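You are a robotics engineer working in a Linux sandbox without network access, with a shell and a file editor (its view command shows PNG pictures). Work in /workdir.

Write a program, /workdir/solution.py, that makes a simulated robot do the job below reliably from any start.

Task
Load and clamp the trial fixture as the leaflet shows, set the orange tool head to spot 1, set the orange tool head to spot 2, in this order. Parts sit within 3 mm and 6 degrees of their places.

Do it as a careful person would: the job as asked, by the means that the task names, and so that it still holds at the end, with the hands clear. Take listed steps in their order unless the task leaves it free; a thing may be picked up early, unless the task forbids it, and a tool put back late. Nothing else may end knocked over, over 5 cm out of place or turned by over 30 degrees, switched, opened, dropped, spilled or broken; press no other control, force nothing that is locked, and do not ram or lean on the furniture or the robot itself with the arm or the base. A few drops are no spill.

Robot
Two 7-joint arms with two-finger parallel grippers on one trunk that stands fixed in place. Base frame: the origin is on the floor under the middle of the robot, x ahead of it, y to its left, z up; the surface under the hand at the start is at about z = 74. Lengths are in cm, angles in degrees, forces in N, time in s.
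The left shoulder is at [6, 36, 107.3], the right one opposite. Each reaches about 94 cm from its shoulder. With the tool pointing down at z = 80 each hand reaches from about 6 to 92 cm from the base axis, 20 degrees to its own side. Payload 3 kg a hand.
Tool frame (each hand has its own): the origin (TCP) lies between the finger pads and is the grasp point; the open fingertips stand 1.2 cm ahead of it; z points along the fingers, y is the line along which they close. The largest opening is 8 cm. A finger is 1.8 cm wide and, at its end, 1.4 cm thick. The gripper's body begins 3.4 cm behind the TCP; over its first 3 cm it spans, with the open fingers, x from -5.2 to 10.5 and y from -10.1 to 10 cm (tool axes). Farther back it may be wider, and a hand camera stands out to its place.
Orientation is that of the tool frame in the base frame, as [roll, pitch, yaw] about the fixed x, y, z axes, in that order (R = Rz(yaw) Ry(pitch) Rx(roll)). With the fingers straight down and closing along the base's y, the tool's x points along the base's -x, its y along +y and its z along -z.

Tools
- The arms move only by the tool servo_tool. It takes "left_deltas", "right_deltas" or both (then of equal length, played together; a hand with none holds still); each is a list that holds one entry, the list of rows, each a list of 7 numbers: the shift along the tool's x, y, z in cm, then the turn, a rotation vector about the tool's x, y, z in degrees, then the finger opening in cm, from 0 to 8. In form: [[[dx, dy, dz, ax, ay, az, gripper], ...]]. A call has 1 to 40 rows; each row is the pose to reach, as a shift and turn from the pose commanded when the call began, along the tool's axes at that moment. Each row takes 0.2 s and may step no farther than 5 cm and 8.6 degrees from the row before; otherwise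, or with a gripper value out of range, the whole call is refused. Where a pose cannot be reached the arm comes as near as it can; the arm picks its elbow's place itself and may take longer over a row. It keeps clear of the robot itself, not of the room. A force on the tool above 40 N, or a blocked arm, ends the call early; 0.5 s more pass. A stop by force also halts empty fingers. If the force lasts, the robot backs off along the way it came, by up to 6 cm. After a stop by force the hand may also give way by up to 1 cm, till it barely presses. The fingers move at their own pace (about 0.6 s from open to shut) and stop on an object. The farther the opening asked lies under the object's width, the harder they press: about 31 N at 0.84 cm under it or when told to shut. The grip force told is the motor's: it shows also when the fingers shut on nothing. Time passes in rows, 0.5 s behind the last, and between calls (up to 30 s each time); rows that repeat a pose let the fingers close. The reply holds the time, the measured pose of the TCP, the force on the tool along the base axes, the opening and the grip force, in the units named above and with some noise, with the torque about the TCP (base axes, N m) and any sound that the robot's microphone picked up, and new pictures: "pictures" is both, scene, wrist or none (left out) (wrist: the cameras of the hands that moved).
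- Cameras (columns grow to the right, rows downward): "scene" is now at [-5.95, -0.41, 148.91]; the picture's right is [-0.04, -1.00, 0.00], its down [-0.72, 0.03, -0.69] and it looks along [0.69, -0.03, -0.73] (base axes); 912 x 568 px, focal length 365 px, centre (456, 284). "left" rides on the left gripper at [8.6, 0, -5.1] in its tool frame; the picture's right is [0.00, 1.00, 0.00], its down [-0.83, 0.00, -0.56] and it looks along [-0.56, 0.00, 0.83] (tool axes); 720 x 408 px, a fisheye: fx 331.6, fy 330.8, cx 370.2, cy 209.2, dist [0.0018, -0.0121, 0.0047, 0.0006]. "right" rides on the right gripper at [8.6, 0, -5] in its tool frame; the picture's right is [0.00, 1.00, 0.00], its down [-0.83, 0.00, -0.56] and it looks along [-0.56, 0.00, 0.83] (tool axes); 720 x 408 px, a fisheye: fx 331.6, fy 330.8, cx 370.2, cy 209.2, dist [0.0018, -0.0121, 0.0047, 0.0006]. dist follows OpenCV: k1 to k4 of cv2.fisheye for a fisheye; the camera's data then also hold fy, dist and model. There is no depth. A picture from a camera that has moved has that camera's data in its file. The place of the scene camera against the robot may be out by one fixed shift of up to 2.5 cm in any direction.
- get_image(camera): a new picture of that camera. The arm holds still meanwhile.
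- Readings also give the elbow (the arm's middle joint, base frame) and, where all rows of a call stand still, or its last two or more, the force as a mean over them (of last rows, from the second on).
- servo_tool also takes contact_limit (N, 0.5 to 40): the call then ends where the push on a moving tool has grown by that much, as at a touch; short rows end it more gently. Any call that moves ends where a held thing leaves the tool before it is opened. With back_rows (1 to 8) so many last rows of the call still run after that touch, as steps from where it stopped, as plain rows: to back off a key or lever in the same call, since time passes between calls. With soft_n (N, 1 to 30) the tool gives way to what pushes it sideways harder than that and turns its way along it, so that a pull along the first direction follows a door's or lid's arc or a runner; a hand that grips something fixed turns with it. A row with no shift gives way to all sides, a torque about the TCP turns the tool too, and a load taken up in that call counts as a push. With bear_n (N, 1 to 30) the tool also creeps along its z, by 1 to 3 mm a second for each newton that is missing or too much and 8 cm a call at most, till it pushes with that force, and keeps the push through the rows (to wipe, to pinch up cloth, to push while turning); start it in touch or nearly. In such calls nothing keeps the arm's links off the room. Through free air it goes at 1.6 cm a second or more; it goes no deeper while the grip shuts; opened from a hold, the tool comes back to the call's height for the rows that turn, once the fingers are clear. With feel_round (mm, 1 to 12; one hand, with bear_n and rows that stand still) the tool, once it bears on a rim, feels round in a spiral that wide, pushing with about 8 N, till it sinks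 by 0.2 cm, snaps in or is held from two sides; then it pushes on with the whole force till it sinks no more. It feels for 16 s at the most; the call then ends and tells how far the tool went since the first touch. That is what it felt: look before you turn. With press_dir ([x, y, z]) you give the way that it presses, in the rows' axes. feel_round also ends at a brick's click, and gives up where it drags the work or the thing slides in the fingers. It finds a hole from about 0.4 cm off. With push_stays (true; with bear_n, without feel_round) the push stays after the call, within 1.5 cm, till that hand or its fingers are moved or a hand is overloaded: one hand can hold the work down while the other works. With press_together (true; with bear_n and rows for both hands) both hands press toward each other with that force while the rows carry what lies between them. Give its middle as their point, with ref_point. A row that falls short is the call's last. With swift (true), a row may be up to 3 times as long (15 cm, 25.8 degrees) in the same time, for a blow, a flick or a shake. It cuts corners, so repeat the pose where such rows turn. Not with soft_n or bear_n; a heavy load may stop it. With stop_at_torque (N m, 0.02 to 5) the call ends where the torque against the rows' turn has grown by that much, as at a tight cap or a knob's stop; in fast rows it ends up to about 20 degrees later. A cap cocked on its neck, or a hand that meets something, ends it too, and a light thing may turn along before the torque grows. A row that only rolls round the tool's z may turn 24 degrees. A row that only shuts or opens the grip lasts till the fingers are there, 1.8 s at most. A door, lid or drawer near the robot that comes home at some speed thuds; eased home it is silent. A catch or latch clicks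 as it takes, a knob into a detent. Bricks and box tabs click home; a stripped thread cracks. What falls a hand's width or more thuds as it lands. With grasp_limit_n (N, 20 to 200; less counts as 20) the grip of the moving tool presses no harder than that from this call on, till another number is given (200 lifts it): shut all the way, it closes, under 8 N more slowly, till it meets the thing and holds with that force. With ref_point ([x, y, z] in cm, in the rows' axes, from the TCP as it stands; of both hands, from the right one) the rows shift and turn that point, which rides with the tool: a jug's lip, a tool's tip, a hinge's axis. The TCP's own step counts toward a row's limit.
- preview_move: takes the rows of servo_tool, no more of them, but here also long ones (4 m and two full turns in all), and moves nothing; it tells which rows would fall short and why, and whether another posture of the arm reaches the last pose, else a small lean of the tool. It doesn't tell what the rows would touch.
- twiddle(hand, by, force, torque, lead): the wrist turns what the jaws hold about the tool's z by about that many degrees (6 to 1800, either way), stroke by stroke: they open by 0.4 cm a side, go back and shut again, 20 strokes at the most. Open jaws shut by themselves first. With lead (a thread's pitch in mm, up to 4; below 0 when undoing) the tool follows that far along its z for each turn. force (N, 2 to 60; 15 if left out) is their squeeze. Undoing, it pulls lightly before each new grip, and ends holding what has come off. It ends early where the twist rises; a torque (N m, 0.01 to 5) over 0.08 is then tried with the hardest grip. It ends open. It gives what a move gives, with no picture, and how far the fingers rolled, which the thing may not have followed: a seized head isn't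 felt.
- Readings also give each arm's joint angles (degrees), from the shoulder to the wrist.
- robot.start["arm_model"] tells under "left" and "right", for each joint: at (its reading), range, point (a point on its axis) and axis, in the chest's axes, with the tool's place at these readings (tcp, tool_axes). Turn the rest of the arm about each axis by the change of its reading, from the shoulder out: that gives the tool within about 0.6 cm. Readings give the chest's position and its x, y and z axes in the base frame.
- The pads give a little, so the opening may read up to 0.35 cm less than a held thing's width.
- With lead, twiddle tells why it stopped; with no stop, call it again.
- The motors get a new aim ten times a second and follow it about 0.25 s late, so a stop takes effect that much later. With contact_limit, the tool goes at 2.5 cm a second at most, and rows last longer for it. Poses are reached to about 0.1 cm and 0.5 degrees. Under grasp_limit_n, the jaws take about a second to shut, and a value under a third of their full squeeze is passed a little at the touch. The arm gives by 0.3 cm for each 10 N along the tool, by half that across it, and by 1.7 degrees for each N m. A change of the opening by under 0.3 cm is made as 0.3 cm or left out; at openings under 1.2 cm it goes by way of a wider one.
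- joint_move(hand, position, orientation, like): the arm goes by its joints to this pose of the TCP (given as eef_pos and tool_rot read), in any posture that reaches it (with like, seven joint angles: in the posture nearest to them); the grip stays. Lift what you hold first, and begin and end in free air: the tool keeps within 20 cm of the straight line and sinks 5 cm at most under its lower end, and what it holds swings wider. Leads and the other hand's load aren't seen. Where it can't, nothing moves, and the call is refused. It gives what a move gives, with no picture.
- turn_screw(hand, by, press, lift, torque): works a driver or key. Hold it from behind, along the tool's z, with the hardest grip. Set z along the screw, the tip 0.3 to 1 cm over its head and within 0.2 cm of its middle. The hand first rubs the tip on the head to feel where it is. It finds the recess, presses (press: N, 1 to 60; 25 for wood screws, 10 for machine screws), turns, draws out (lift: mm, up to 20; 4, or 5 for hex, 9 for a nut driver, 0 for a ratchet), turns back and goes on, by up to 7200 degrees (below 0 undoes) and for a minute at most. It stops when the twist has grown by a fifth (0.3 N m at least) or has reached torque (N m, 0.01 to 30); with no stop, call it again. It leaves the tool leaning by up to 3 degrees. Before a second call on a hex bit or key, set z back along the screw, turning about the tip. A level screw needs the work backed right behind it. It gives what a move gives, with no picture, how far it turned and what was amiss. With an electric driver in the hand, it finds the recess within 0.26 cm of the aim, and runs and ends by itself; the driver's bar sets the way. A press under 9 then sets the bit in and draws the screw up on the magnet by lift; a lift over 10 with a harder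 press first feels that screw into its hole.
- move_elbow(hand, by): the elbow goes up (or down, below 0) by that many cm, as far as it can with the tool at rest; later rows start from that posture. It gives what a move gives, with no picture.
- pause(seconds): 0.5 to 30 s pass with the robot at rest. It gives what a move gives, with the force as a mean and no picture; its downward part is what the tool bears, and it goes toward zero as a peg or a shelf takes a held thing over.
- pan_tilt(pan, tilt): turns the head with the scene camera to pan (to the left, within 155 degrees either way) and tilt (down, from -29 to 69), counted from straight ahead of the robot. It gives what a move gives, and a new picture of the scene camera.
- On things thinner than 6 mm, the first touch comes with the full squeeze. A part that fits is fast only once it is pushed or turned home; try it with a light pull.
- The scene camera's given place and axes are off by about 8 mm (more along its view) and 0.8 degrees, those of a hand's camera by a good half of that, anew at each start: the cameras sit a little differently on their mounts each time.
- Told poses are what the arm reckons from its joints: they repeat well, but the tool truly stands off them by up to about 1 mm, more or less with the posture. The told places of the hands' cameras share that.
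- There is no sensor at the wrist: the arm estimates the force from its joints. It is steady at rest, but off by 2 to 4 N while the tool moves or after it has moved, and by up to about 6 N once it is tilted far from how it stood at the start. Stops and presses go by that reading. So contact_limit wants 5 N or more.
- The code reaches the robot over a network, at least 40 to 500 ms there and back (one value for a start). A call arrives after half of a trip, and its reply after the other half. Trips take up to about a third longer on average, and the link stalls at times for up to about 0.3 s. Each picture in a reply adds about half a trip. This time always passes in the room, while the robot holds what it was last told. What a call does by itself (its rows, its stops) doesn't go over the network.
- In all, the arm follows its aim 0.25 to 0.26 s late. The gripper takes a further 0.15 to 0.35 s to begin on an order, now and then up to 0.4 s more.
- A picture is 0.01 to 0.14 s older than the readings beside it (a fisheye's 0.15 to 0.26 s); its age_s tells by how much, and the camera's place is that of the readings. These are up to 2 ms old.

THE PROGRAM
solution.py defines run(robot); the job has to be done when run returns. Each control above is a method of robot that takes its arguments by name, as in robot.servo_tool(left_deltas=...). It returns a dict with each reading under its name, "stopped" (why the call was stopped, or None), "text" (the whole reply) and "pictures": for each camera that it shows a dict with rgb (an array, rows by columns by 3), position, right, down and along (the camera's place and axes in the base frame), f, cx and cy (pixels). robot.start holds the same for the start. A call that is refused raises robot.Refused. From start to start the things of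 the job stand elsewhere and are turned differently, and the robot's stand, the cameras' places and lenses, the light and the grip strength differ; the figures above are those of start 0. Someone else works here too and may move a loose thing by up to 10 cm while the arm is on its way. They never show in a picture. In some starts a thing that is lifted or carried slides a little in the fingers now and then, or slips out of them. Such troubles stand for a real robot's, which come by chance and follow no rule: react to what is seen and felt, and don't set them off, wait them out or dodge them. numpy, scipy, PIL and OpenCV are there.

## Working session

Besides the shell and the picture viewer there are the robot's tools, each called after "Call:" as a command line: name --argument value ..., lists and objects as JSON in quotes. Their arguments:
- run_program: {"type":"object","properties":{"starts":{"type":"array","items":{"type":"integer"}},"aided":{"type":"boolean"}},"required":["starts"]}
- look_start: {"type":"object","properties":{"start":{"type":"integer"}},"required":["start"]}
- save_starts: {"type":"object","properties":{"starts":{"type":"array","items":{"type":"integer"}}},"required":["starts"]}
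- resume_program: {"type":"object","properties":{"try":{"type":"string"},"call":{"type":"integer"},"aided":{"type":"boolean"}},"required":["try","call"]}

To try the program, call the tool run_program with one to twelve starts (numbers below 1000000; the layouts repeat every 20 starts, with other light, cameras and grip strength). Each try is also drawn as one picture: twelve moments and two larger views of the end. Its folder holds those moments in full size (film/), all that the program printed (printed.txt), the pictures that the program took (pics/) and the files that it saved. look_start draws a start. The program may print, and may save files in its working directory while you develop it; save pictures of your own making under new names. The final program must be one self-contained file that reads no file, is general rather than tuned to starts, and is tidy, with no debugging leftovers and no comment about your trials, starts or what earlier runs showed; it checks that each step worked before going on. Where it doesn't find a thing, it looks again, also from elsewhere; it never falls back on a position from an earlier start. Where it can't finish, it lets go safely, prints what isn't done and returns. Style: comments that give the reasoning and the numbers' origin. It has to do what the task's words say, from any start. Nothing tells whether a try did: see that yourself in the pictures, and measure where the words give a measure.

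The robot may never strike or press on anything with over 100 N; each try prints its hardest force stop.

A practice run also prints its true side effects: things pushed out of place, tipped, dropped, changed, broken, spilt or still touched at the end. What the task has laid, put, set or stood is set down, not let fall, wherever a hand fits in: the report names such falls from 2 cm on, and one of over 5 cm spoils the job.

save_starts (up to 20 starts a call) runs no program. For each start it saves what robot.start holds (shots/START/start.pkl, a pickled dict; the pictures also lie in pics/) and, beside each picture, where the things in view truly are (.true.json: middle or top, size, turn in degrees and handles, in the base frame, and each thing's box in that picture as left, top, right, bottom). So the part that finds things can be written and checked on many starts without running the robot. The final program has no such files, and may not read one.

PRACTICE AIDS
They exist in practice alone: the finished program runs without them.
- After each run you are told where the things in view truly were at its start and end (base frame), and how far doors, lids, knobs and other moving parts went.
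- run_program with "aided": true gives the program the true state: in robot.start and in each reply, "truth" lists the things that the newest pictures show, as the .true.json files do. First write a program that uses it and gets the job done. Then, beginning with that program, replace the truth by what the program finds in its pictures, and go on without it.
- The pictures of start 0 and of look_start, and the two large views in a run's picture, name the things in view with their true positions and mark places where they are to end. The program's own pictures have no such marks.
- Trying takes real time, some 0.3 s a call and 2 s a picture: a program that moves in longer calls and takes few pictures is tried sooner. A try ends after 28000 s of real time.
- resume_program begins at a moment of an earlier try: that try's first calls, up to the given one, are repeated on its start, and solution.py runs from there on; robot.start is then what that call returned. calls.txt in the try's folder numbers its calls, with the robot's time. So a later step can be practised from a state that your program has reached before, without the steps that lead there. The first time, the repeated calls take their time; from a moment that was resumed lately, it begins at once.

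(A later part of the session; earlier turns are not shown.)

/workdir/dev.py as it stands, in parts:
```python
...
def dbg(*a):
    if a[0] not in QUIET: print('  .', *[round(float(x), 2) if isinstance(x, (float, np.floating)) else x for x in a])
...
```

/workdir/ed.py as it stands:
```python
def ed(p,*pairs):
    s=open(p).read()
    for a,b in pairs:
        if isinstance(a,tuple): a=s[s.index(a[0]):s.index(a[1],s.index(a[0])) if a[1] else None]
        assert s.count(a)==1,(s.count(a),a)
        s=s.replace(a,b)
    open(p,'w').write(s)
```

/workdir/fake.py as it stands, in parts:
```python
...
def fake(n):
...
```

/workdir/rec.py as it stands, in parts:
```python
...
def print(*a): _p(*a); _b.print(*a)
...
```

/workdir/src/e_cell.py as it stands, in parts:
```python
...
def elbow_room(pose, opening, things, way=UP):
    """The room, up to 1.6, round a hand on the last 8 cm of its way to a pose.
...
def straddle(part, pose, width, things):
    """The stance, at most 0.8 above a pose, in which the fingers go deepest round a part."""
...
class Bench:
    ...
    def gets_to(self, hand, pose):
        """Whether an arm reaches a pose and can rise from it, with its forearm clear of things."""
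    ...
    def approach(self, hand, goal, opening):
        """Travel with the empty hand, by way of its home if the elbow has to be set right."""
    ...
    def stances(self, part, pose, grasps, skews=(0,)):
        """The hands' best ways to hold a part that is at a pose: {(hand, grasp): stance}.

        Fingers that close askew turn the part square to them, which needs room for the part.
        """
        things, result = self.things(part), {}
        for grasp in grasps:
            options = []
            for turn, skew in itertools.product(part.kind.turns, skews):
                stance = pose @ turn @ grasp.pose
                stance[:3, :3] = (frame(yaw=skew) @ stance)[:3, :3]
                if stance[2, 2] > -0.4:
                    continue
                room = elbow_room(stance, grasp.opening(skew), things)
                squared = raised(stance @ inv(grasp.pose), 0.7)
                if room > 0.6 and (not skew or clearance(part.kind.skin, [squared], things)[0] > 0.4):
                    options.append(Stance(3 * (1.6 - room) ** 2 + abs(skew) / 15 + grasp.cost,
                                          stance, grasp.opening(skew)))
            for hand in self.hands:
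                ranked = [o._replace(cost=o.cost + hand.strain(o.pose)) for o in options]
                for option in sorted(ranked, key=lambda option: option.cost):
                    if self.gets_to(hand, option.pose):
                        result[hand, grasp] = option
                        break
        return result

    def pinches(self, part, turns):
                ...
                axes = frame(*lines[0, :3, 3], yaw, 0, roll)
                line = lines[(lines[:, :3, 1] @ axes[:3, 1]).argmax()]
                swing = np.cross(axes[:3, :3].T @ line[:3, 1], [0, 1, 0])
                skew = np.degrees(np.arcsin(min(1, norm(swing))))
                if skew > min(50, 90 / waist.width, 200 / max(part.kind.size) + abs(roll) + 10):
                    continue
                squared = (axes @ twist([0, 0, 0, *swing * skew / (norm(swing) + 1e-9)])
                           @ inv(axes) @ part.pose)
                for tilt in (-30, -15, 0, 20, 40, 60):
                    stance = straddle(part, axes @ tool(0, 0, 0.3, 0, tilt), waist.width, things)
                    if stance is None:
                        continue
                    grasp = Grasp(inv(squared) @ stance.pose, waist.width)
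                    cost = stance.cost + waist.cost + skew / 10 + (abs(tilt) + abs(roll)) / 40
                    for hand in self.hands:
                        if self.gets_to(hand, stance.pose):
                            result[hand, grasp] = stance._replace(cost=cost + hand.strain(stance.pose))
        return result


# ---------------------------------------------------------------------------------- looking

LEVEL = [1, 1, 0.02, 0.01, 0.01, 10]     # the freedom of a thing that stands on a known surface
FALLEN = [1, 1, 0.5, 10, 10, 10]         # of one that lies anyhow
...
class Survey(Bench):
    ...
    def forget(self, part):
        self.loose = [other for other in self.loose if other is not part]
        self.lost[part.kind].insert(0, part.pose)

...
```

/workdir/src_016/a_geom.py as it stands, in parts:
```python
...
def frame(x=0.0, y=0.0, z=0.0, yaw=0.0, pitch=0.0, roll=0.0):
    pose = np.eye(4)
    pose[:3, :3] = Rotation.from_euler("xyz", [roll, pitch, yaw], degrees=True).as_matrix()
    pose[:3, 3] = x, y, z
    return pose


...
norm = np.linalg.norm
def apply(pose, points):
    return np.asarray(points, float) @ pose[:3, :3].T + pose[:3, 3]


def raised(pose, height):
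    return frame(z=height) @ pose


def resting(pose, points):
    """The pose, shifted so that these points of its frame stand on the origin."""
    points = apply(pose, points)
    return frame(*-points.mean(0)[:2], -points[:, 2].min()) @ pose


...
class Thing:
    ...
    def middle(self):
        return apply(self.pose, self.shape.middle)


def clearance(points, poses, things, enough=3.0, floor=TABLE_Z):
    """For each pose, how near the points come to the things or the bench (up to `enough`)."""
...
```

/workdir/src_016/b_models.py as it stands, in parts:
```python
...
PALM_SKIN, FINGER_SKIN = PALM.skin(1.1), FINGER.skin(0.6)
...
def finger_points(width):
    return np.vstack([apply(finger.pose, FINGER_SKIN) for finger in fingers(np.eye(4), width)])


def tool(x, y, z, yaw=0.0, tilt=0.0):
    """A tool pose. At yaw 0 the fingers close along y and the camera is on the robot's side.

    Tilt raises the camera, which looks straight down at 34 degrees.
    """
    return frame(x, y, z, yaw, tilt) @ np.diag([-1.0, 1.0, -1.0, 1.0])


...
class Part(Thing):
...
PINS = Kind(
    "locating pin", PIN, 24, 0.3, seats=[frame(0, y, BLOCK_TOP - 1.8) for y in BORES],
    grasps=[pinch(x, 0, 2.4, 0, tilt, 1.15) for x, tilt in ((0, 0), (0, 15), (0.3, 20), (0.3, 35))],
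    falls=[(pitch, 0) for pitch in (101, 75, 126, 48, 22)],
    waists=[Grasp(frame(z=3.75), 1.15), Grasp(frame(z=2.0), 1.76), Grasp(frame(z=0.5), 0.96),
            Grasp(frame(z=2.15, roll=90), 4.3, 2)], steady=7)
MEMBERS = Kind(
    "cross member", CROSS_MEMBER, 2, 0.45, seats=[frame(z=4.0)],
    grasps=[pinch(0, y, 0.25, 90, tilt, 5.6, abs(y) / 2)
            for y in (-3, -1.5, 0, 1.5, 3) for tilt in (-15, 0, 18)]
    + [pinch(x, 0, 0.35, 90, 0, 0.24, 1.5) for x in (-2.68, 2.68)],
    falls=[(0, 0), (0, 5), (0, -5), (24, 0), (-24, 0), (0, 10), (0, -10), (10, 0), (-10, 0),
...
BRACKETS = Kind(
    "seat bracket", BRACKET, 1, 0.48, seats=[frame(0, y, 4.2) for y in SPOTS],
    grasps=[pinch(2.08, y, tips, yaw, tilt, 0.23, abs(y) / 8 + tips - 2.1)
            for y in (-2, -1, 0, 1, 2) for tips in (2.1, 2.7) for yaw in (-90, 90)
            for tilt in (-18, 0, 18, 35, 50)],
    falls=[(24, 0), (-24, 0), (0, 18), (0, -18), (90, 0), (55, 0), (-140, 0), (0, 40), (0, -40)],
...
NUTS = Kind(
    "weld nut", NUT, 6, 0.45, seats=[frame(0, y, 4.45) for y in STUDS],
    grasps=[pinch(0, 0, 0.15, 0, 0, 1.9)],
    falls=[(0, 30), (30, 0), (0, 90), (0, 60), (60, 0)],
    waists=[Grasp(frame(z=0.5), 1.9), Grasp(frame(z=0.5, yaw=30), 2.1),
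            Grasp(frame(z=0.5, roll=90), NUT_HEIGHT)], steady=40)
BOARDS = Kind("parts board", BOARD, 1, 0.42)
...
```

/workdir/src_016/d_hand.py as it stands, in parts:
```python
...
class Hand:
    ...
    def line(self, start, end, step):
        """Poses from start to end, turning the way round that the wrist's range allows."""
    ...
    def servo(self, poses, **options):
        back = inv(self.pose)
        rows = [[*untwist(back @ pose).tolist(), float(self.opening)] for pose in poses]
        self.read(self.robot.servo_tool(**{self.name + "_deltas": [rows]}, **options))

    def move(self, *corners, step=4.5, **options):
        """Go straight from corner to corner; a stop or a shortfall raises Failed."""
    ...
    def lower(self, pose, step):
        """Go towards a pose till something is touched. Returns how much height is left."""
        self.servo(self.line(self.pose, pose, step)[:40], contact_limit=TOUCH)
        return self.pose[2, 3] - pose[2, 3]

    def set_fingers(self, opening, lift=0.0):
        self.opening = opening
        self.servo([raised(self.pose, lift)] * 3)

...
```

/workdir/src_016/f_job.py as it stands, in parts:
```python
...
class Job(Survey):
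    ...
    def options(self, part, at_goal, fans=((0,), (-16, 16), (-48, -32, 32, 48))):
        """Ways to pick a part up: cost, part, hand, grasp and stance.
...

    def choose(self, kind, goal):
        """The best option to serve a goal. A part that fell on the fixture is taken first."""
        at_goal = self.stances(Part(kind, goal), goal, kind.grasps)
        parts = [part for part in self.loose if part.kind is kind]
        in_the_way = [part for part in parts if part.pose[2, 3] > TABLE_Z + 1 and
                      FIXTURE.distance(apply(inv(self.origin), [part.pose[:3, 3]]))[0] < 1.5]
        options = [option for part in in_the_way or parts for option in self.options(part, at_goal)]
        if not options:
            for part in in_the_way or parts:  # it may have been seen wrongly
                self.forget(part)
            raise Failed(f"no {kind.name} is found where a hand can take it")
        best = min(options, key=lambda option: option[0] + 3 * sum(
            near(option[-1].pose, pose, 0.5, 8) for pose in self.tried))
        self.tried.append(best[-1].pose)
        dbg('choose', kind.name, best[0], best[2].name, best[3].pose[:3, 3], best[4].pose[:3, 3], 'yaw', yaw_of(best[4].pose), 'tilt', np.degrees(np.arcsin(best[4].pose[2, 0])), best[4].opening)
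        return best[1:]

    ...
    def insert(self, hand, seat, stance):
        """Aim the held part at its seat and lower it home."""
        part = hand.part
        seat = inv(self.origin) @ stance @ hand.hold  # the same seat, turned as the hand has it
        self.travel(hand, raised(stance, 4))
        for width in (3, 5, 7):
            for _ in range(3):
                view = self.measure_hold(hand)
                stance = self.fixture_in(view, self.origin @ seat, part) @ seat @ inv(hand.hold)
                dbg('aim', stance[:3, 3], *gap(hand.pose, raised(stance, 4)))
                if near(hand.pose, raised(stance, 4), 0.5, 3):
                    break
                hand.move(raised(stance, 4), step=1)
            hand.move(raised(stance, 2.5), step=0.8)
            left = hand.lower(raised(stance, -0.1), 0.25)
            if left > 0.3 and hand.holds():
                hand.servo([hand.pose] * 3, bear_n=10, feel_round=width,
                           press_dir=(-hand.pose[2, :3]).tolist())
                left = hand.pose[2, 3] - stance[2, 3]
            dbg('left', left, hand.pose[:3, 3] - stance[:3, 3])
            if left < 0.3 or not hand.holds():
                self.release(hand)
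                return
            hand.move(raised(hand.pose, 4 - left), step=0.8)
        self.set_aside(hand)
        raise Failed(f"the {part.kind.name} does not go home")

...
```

```bash
cd /workdir && cat > te.py <<'EOF'
from ed import ed
ed('src/e_cell.py',
(('                for tilt in (-30, -15, 0, 20, 40, 60):','                    if stance is None'),'''                for tilt, shift in itertools.product((-30, -15, 0, 20, 40, 60), shifts):
                    pose = axes @ tool(shift, 0, 0.3, 0, tilt)
                    stance = straddle(part, pose, waist.width, things)
'''),
('cost = stance.cost + waist.cost + skew / 10 + (abs(tilt) + abs(roll)) / 40','''cost = (stance.cost + waist.cost + abs(shift) + skew / 10
                            + (abs(tilt) + abs(roll)) / 40)'''),
('''        things, result = self.things(part), {}
        for waist in''','''        things, result = self.things(part), {}
        shifts = (0, -0.6, 0.6) if part.kind is NUTS else (0,)  # its flats are narrower than a pad
        for waist in'''),
('''

# ---------------------------------------------------------------------------------- looking''','''
    def drags(self, part):
        """For each direction, the longest way to draw a small part along under the fingertips.

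        Each is given as the hand, its pose on the part, and the shift.
        """
        things, tips = self.things(part), finger_points(0)
        points = np.vstack([PALM_SKIN, tips])
        top = frame(*part.middle[:2], apply(part.pose, part.shape.corners)[:, 2].max())
        stances = []
        for roll, tilt, yaw in itertools.product((0, -20, 20), (0, -20, 20, 40), range(0, 360, 30)):
            pose = frame(yaw=yaw, roll=roll) @ tool(0, 0, 0, 0, tilt)
            heights = apply(pose, tips)[:, 2]
            pose = top @ resting(pose, tips[heights < heights.min() + 0.2])
            if elbow_room(pose, 0, things) > 0.5:
                stances += [(hand, pose) for hand in self.hands if self.gets_to(hand, pose)][:1]
        for bearing in range(0, 360, 30) if stances else ():
            shifts = [frame(*apply(frame(yaw=bearing), [d, 0, 0])) for d in np.arange(0.7, 9, 0.7)]

            def steps(points, pose, margin, shifts=shifts):
                path = [shift @ raised(pose, 0.2) for shift in shifts]
                return np.argmin([*clearance(points, path, things, 0.6) > margin, False])

            free = steps(part.kind.skin, part.pose, -0.05)
            if free > 2:
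                lengths = [min(free, steps(points, pose, 0.4)) for _, pose in stances]
                if max(lengths) > 2:
                    yield *stances[np.argmax(lengths)], shifts[max(lengths) - 1]


# ---------------------------------------------------------------------------------- looking'''),
)
ed('src/f_job.py',
('''            for part in in_the_way or parts:  # it may have been seen wrongly
                self.forget(part)
''','''            for part in in_the_way or parts:
                self.dislodge(part)
'''),
('''    def choose(self''','''    def dislodge(self, part):
        """Draw a part that no grasp fits out of its corner, if that can be done; then forget it."""
        def merit(drag):
            moved = Part(part.kind, drag[2] @ part.pose)
            costs = [option[0] for option in self.options(moved, {}, [(0,)])]
            return norm(drag[2][:3, 3]) - min(costs, default=300)

        self.forget(part)
        best = max(self.drags(part), key=merit, default=None) if part.kind.small else None
        if best:
            hand, pose, shift = best
            dbg('drag', hand.name, pose[:3, 3], pose[:3, 2], shift[:3, 3], merit(best))
            self.approach(hand, raised(pose, 3), 0)
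            hand.lower(raised(pose, -0.5), 0.3)
            hand.press(hand.line(hand.pose, shift @ hand.pose, 0.5), bear_n=7)
            hand.move(raised(hand.pose, 1.5), step=1)
            self.lost[part.kind][0] = shift @ part.pose

    def choose(self'''),
('''                hand.servo([hand.pose] * 3, bear_n=10, feel_round=width,
                           press_dir=(-hand.pose[2, :3]).tolist())
''','''                hand.press([hand.pose] * 3, bear_n=10, feel_round=width)
'''),
)
ed('src/d_hand.py',
('''    def set_fingers(''','''    def press(self, poses, **options):
        """Go through poses while bearing straight down."""
        self.servo(poses, press_dir=(-self.pose[2, :3]).tolist(), **options)

    def set_fingers('''))
EOF
python te.py; cat > t39.py <<'EOF'
from fake import *
r,job=fake(11); job.loose=[p for p in job.loose if p.kind is BOARDS]
job.loaded=[Part(k,job.origin@s) for k in (PINS,MEMBERS,BRACKETS) for s in k.seats]
rng=np.random.default_rng(1)
for x in map(float,sys.argv[1:]):
    row=''; t0=time.time()
    for y in (-17,-14,-12,-10,-8,-6.5,-4,-2,0):
        P=[job.origin@frame(x,y,z,rng.uniform(0,60)) for z in (4.45,4.2,3.5,1.6,0)]
        P=[p for p in P if abs(clearance(NUTS.skin,[p],job.things())[0])<.03]
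        if not P: row+='.'; continue
        p=Part(NUTS,P[0]); O=job.options(p,{},[(0,),(-16,16)])
        if O: row+='o' if min(o[0] for o in O)<108 else 'w'; continue
        D=list(job.drags(p))
        row+='X' if not D else 'D' if any(job.options(Part(NUTS,d[2]@p.pose),{},[(0,)]) for d in D) else 'd'
    print(f'{x:6.1f}',row,round(time.time()-t0),flush=True)
EOF
export OMP_NUM_THREADS=1; (timeout 570 python t39.py -12 -7 -4 0 4 7.7 12.6 > o1 2>&1 & timeout 570 python t39.py -9.5 -5.2 -1.3 1 5.5 10 > o2 2>&1; wait); cat o1 o2 | sort -n
```

```text
                                                                 ~~~~~~~^^^^^^^^^^^^^^^^^^^^^^^^^^^
                                                                 ~~~~~~~^^^^^^^^^^^^^^^^^^^^^^^^^^^
                                                            ^
                                                            ^
    for _f in sorted(glob.glob('/workdir/src/[a-y]_*.py')): exec(compile(open(_f).read(),_f,'exec'))
    for _f in sorted(glob.glob('/workdir/src/[a-y]_*.py')): exec(compile(open(_f).read(),_f,'exec'))
    from dev import *
    from dev import *
    from fake import *
    from fake import *
    return np.argmin([*clearance(points, path, things, 0.6) > margin, False])
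    return np.argmin([*clearance(points, path, things, 0.6) > margin, False])
  File "/workdir/dev.py", line 3, in <module>
  File "/workdir/dev.py", line 3, in <module>
  File "/workdir/fake.py", line 1, in <module>
  File "/workdir/fake.py", line 1, in <module>
  File "/workdir/src/e_cell.py", line 226
  File "/workdir/src/e_cell.py", line 226
  File "/workdir/t39.py", line 1, in <module>
  File "/workdir/t39.py", line 1, in <module>
SyntaxError: invalid syntax
SyntaxError: invalid syntax
Traceback (most recent call last):
Traceback (most recent call last):
```

```bash
cd /workdir && ls && cat mk.sh && wc -l src/*.py && diff -r src src_016 | head -200
```

```text
ba.py
cam.py
cases10.pkl
dev.py
drop.py
ed.py
ev.sh
exp1.py
exp2.py
exp3.py
fake.old
fake.out
fake.py
fk.sh
found7.pkl
lay.py
lg.sh
lib0.py
m1.py
m2.py
m6left.npy
m6right.npy
mk.sh
mont.py
o1
o2
o3
par13.pkl
pics
poses13.pkl
poses7.pkl
rec.py
rp.py
runs
shots
show.py
solution.py
src
src_009
src_010
src_016
start0
t1.py
t10.py
t11.py
t12.py
t13.py
t14.py
t15.py
t16.py
t17.py
t18.py
t19.py
t2.py
t20.py
t21.py
t22.py
t23.py
t24.py
t25.py
t26.py
t27.py
t28.py
t29.py
t3.py
t30.py
t31.py
t32.py
t33.py
t34.py
t35.py
t36.py
t37.py
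t38.py
t39.py
t4.py
t5.py
t6.py
t7.py
t8.py
t9.py
ta.py
tab.py
tab2.py
te.py
#!/bin/sh
# mk.sh [final]
cd /workdir
if [ "$1" = final ]; then cat src/[a-y]_*.py | grep -v '^ *dbg(' > solution.py; else cat src/[a-y]_*.py rec.py > solution.py; fi
python -c "import solution" && wc -l solution.py
  195 src/a_geom.py
  197 src/b_models.py
  293 src/c_vision.py
  166 src/d_hand.py
  523 src/e_cell.py
  353 src/f_job.py
 1727 total
diff -r src/d_hand.py src_016/d_hand.py
146,149d145
<     def press(self, poses, **options):
<         """Go through poses while bearing straight down."""
<         self.servo(poses, press_dir=(-self.pose[2, :3]).tolist(), **options)
< 
diff -r src/e_cell.py src_016/e_cell.py
176d175
<         shifts = (0, -0.6, 0.6) if part.kind is NUTS else (0,)  # its flats are narrower than a pad
193,195c192,193
<                 for tilt, shift in itertools.product((-30, -15, 0, 20, 40, 60), shifts):
<                     pose = axes @ tool(shift, 0, 0.3, 0, tilt)
<                     stance = straddle(part, pose, waist.width, things)
---
>                 for tilt in (-30, -15, 0, 20, 40, 60):
>                     stance = straddle(part, axes @ tool(0, 0, 0.3, 0, tilt), waist.width, things)
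199,200c197
<                     cost = (stance.cost + waist.cost + abs(shift) + skew / 10
<                             + (abs(tilt) + abs(roll)) / 40)
---
>                     cost = stance.cost + waist.cost + skew / 10 + (abs(tilt) + abs(roll)) / 40
205,232d201
< 
<     def drags(self, part):
<         """For each direction, the longest way to draw a small part along under the fingertips.
< 
<         Each is given as the hand, its pose on the part, and the shift.
<         """
<         things, tips = self.things(part), finger_points(0)
<         points = np.vstack([PALM_SKIN, tips])
<         top = frame(*part.middle[:2], apply(part.pose, part.shape.corners)[:, 2].max())
<         stances = []
<         for roll, tilt, yaw in itertools.product((0, -20, 20), (0, -20, 20, 40), range(0, 360, 30)):
<             pose = frame(yaw=yaw, roll=roll) @ tool(0, 0, 0, 0, tilt)
<             heights = apply(pose, tips)[:, 2]
<             pose = top @ resting(pose, tips[heights < heights.min() + 0.2])
<             if elbow_room(pose, 0, things) > 0.5:
<                 stances += [(hand, pose) for hand in self.hands if self.gets_to(hand, pose)][:1]
<         for bearing in range(0, 360, 30) if stances else ():
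<             shifts = [frame(*apply(frame(yaw=bearing), [d, 0, 0])) for d in np.arange(0.7, 9, 0.7)]
< 
<             def steps(points, pose, margin, shifts=shifts):
<                 path = [shift @ raised(pose, 0.2) for shift in shifts]
<                 return np.argmin([*clearance(points, path, things, 0.6) > margin, False])
< 
<             free = steps(part.kind.skin, part.pose, -0.05)
<             if free > 2:
<                 lengths = [min(free, steps(points, pose, 0.4)) for _, pose in stances]
<                 if max(lengths) > 2:
<                     yield *stances[np.argmax(lengths)], shifts[max(lengths) - 1]
diff -r src/f_job.py src_016/f_job.py
37,54d36
<     def dislodge(self, part):
<         """Draw a part that no grasp fits out of its corner, if that can be done; then forget it."""
<         def merit(drag):
<             moved = Part(part.kind, drag[2] @ part.pose)
<             costs = [option[0] for option in self.options(moved, {}, [(0,)])]
<             return norm(drag[2][:3, 3]) - min(costs, default=300)
< 
<         self.forget(part)
<         best = max(self.drags(part), key=merit, default=None) if part.kind.small else None
<         if best:
<             hand, pose, shift = best
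<             dbg('drag', hand.name, pose[:3, 3], pose[:3, 2], shift[:3, 3], merit(best))
<             self.approach(hand, raised(pose, 3), 0)
<             hand.lower(raised(pose, -0.5), 0.3)
<             hand.press(hand.line(hand.pose, shift @ hand.pose, 0.5), bear_n=7)
<             hand.move(raised(hand.pose, 1.5), step=1)
<             self.lost[part.kind][0] = shift @ part.pose
< 
63,64c45,46
<             for part in in_the_way or parts:
<                 self.dislodge(part)
---
>             for part in in_the_way or parts:  # it may have been seen wrongly
>                 self.forget(part)
217c199,200
<                 hand.press([hand.pose] * 3, bear_n=10, feel_round=width)
---
>                 hand.servo([hand.pose] * 3, bear_n=10, feel_round=width,
>                            press_dir=(-hand.pose[2, :3]).tolist())
```

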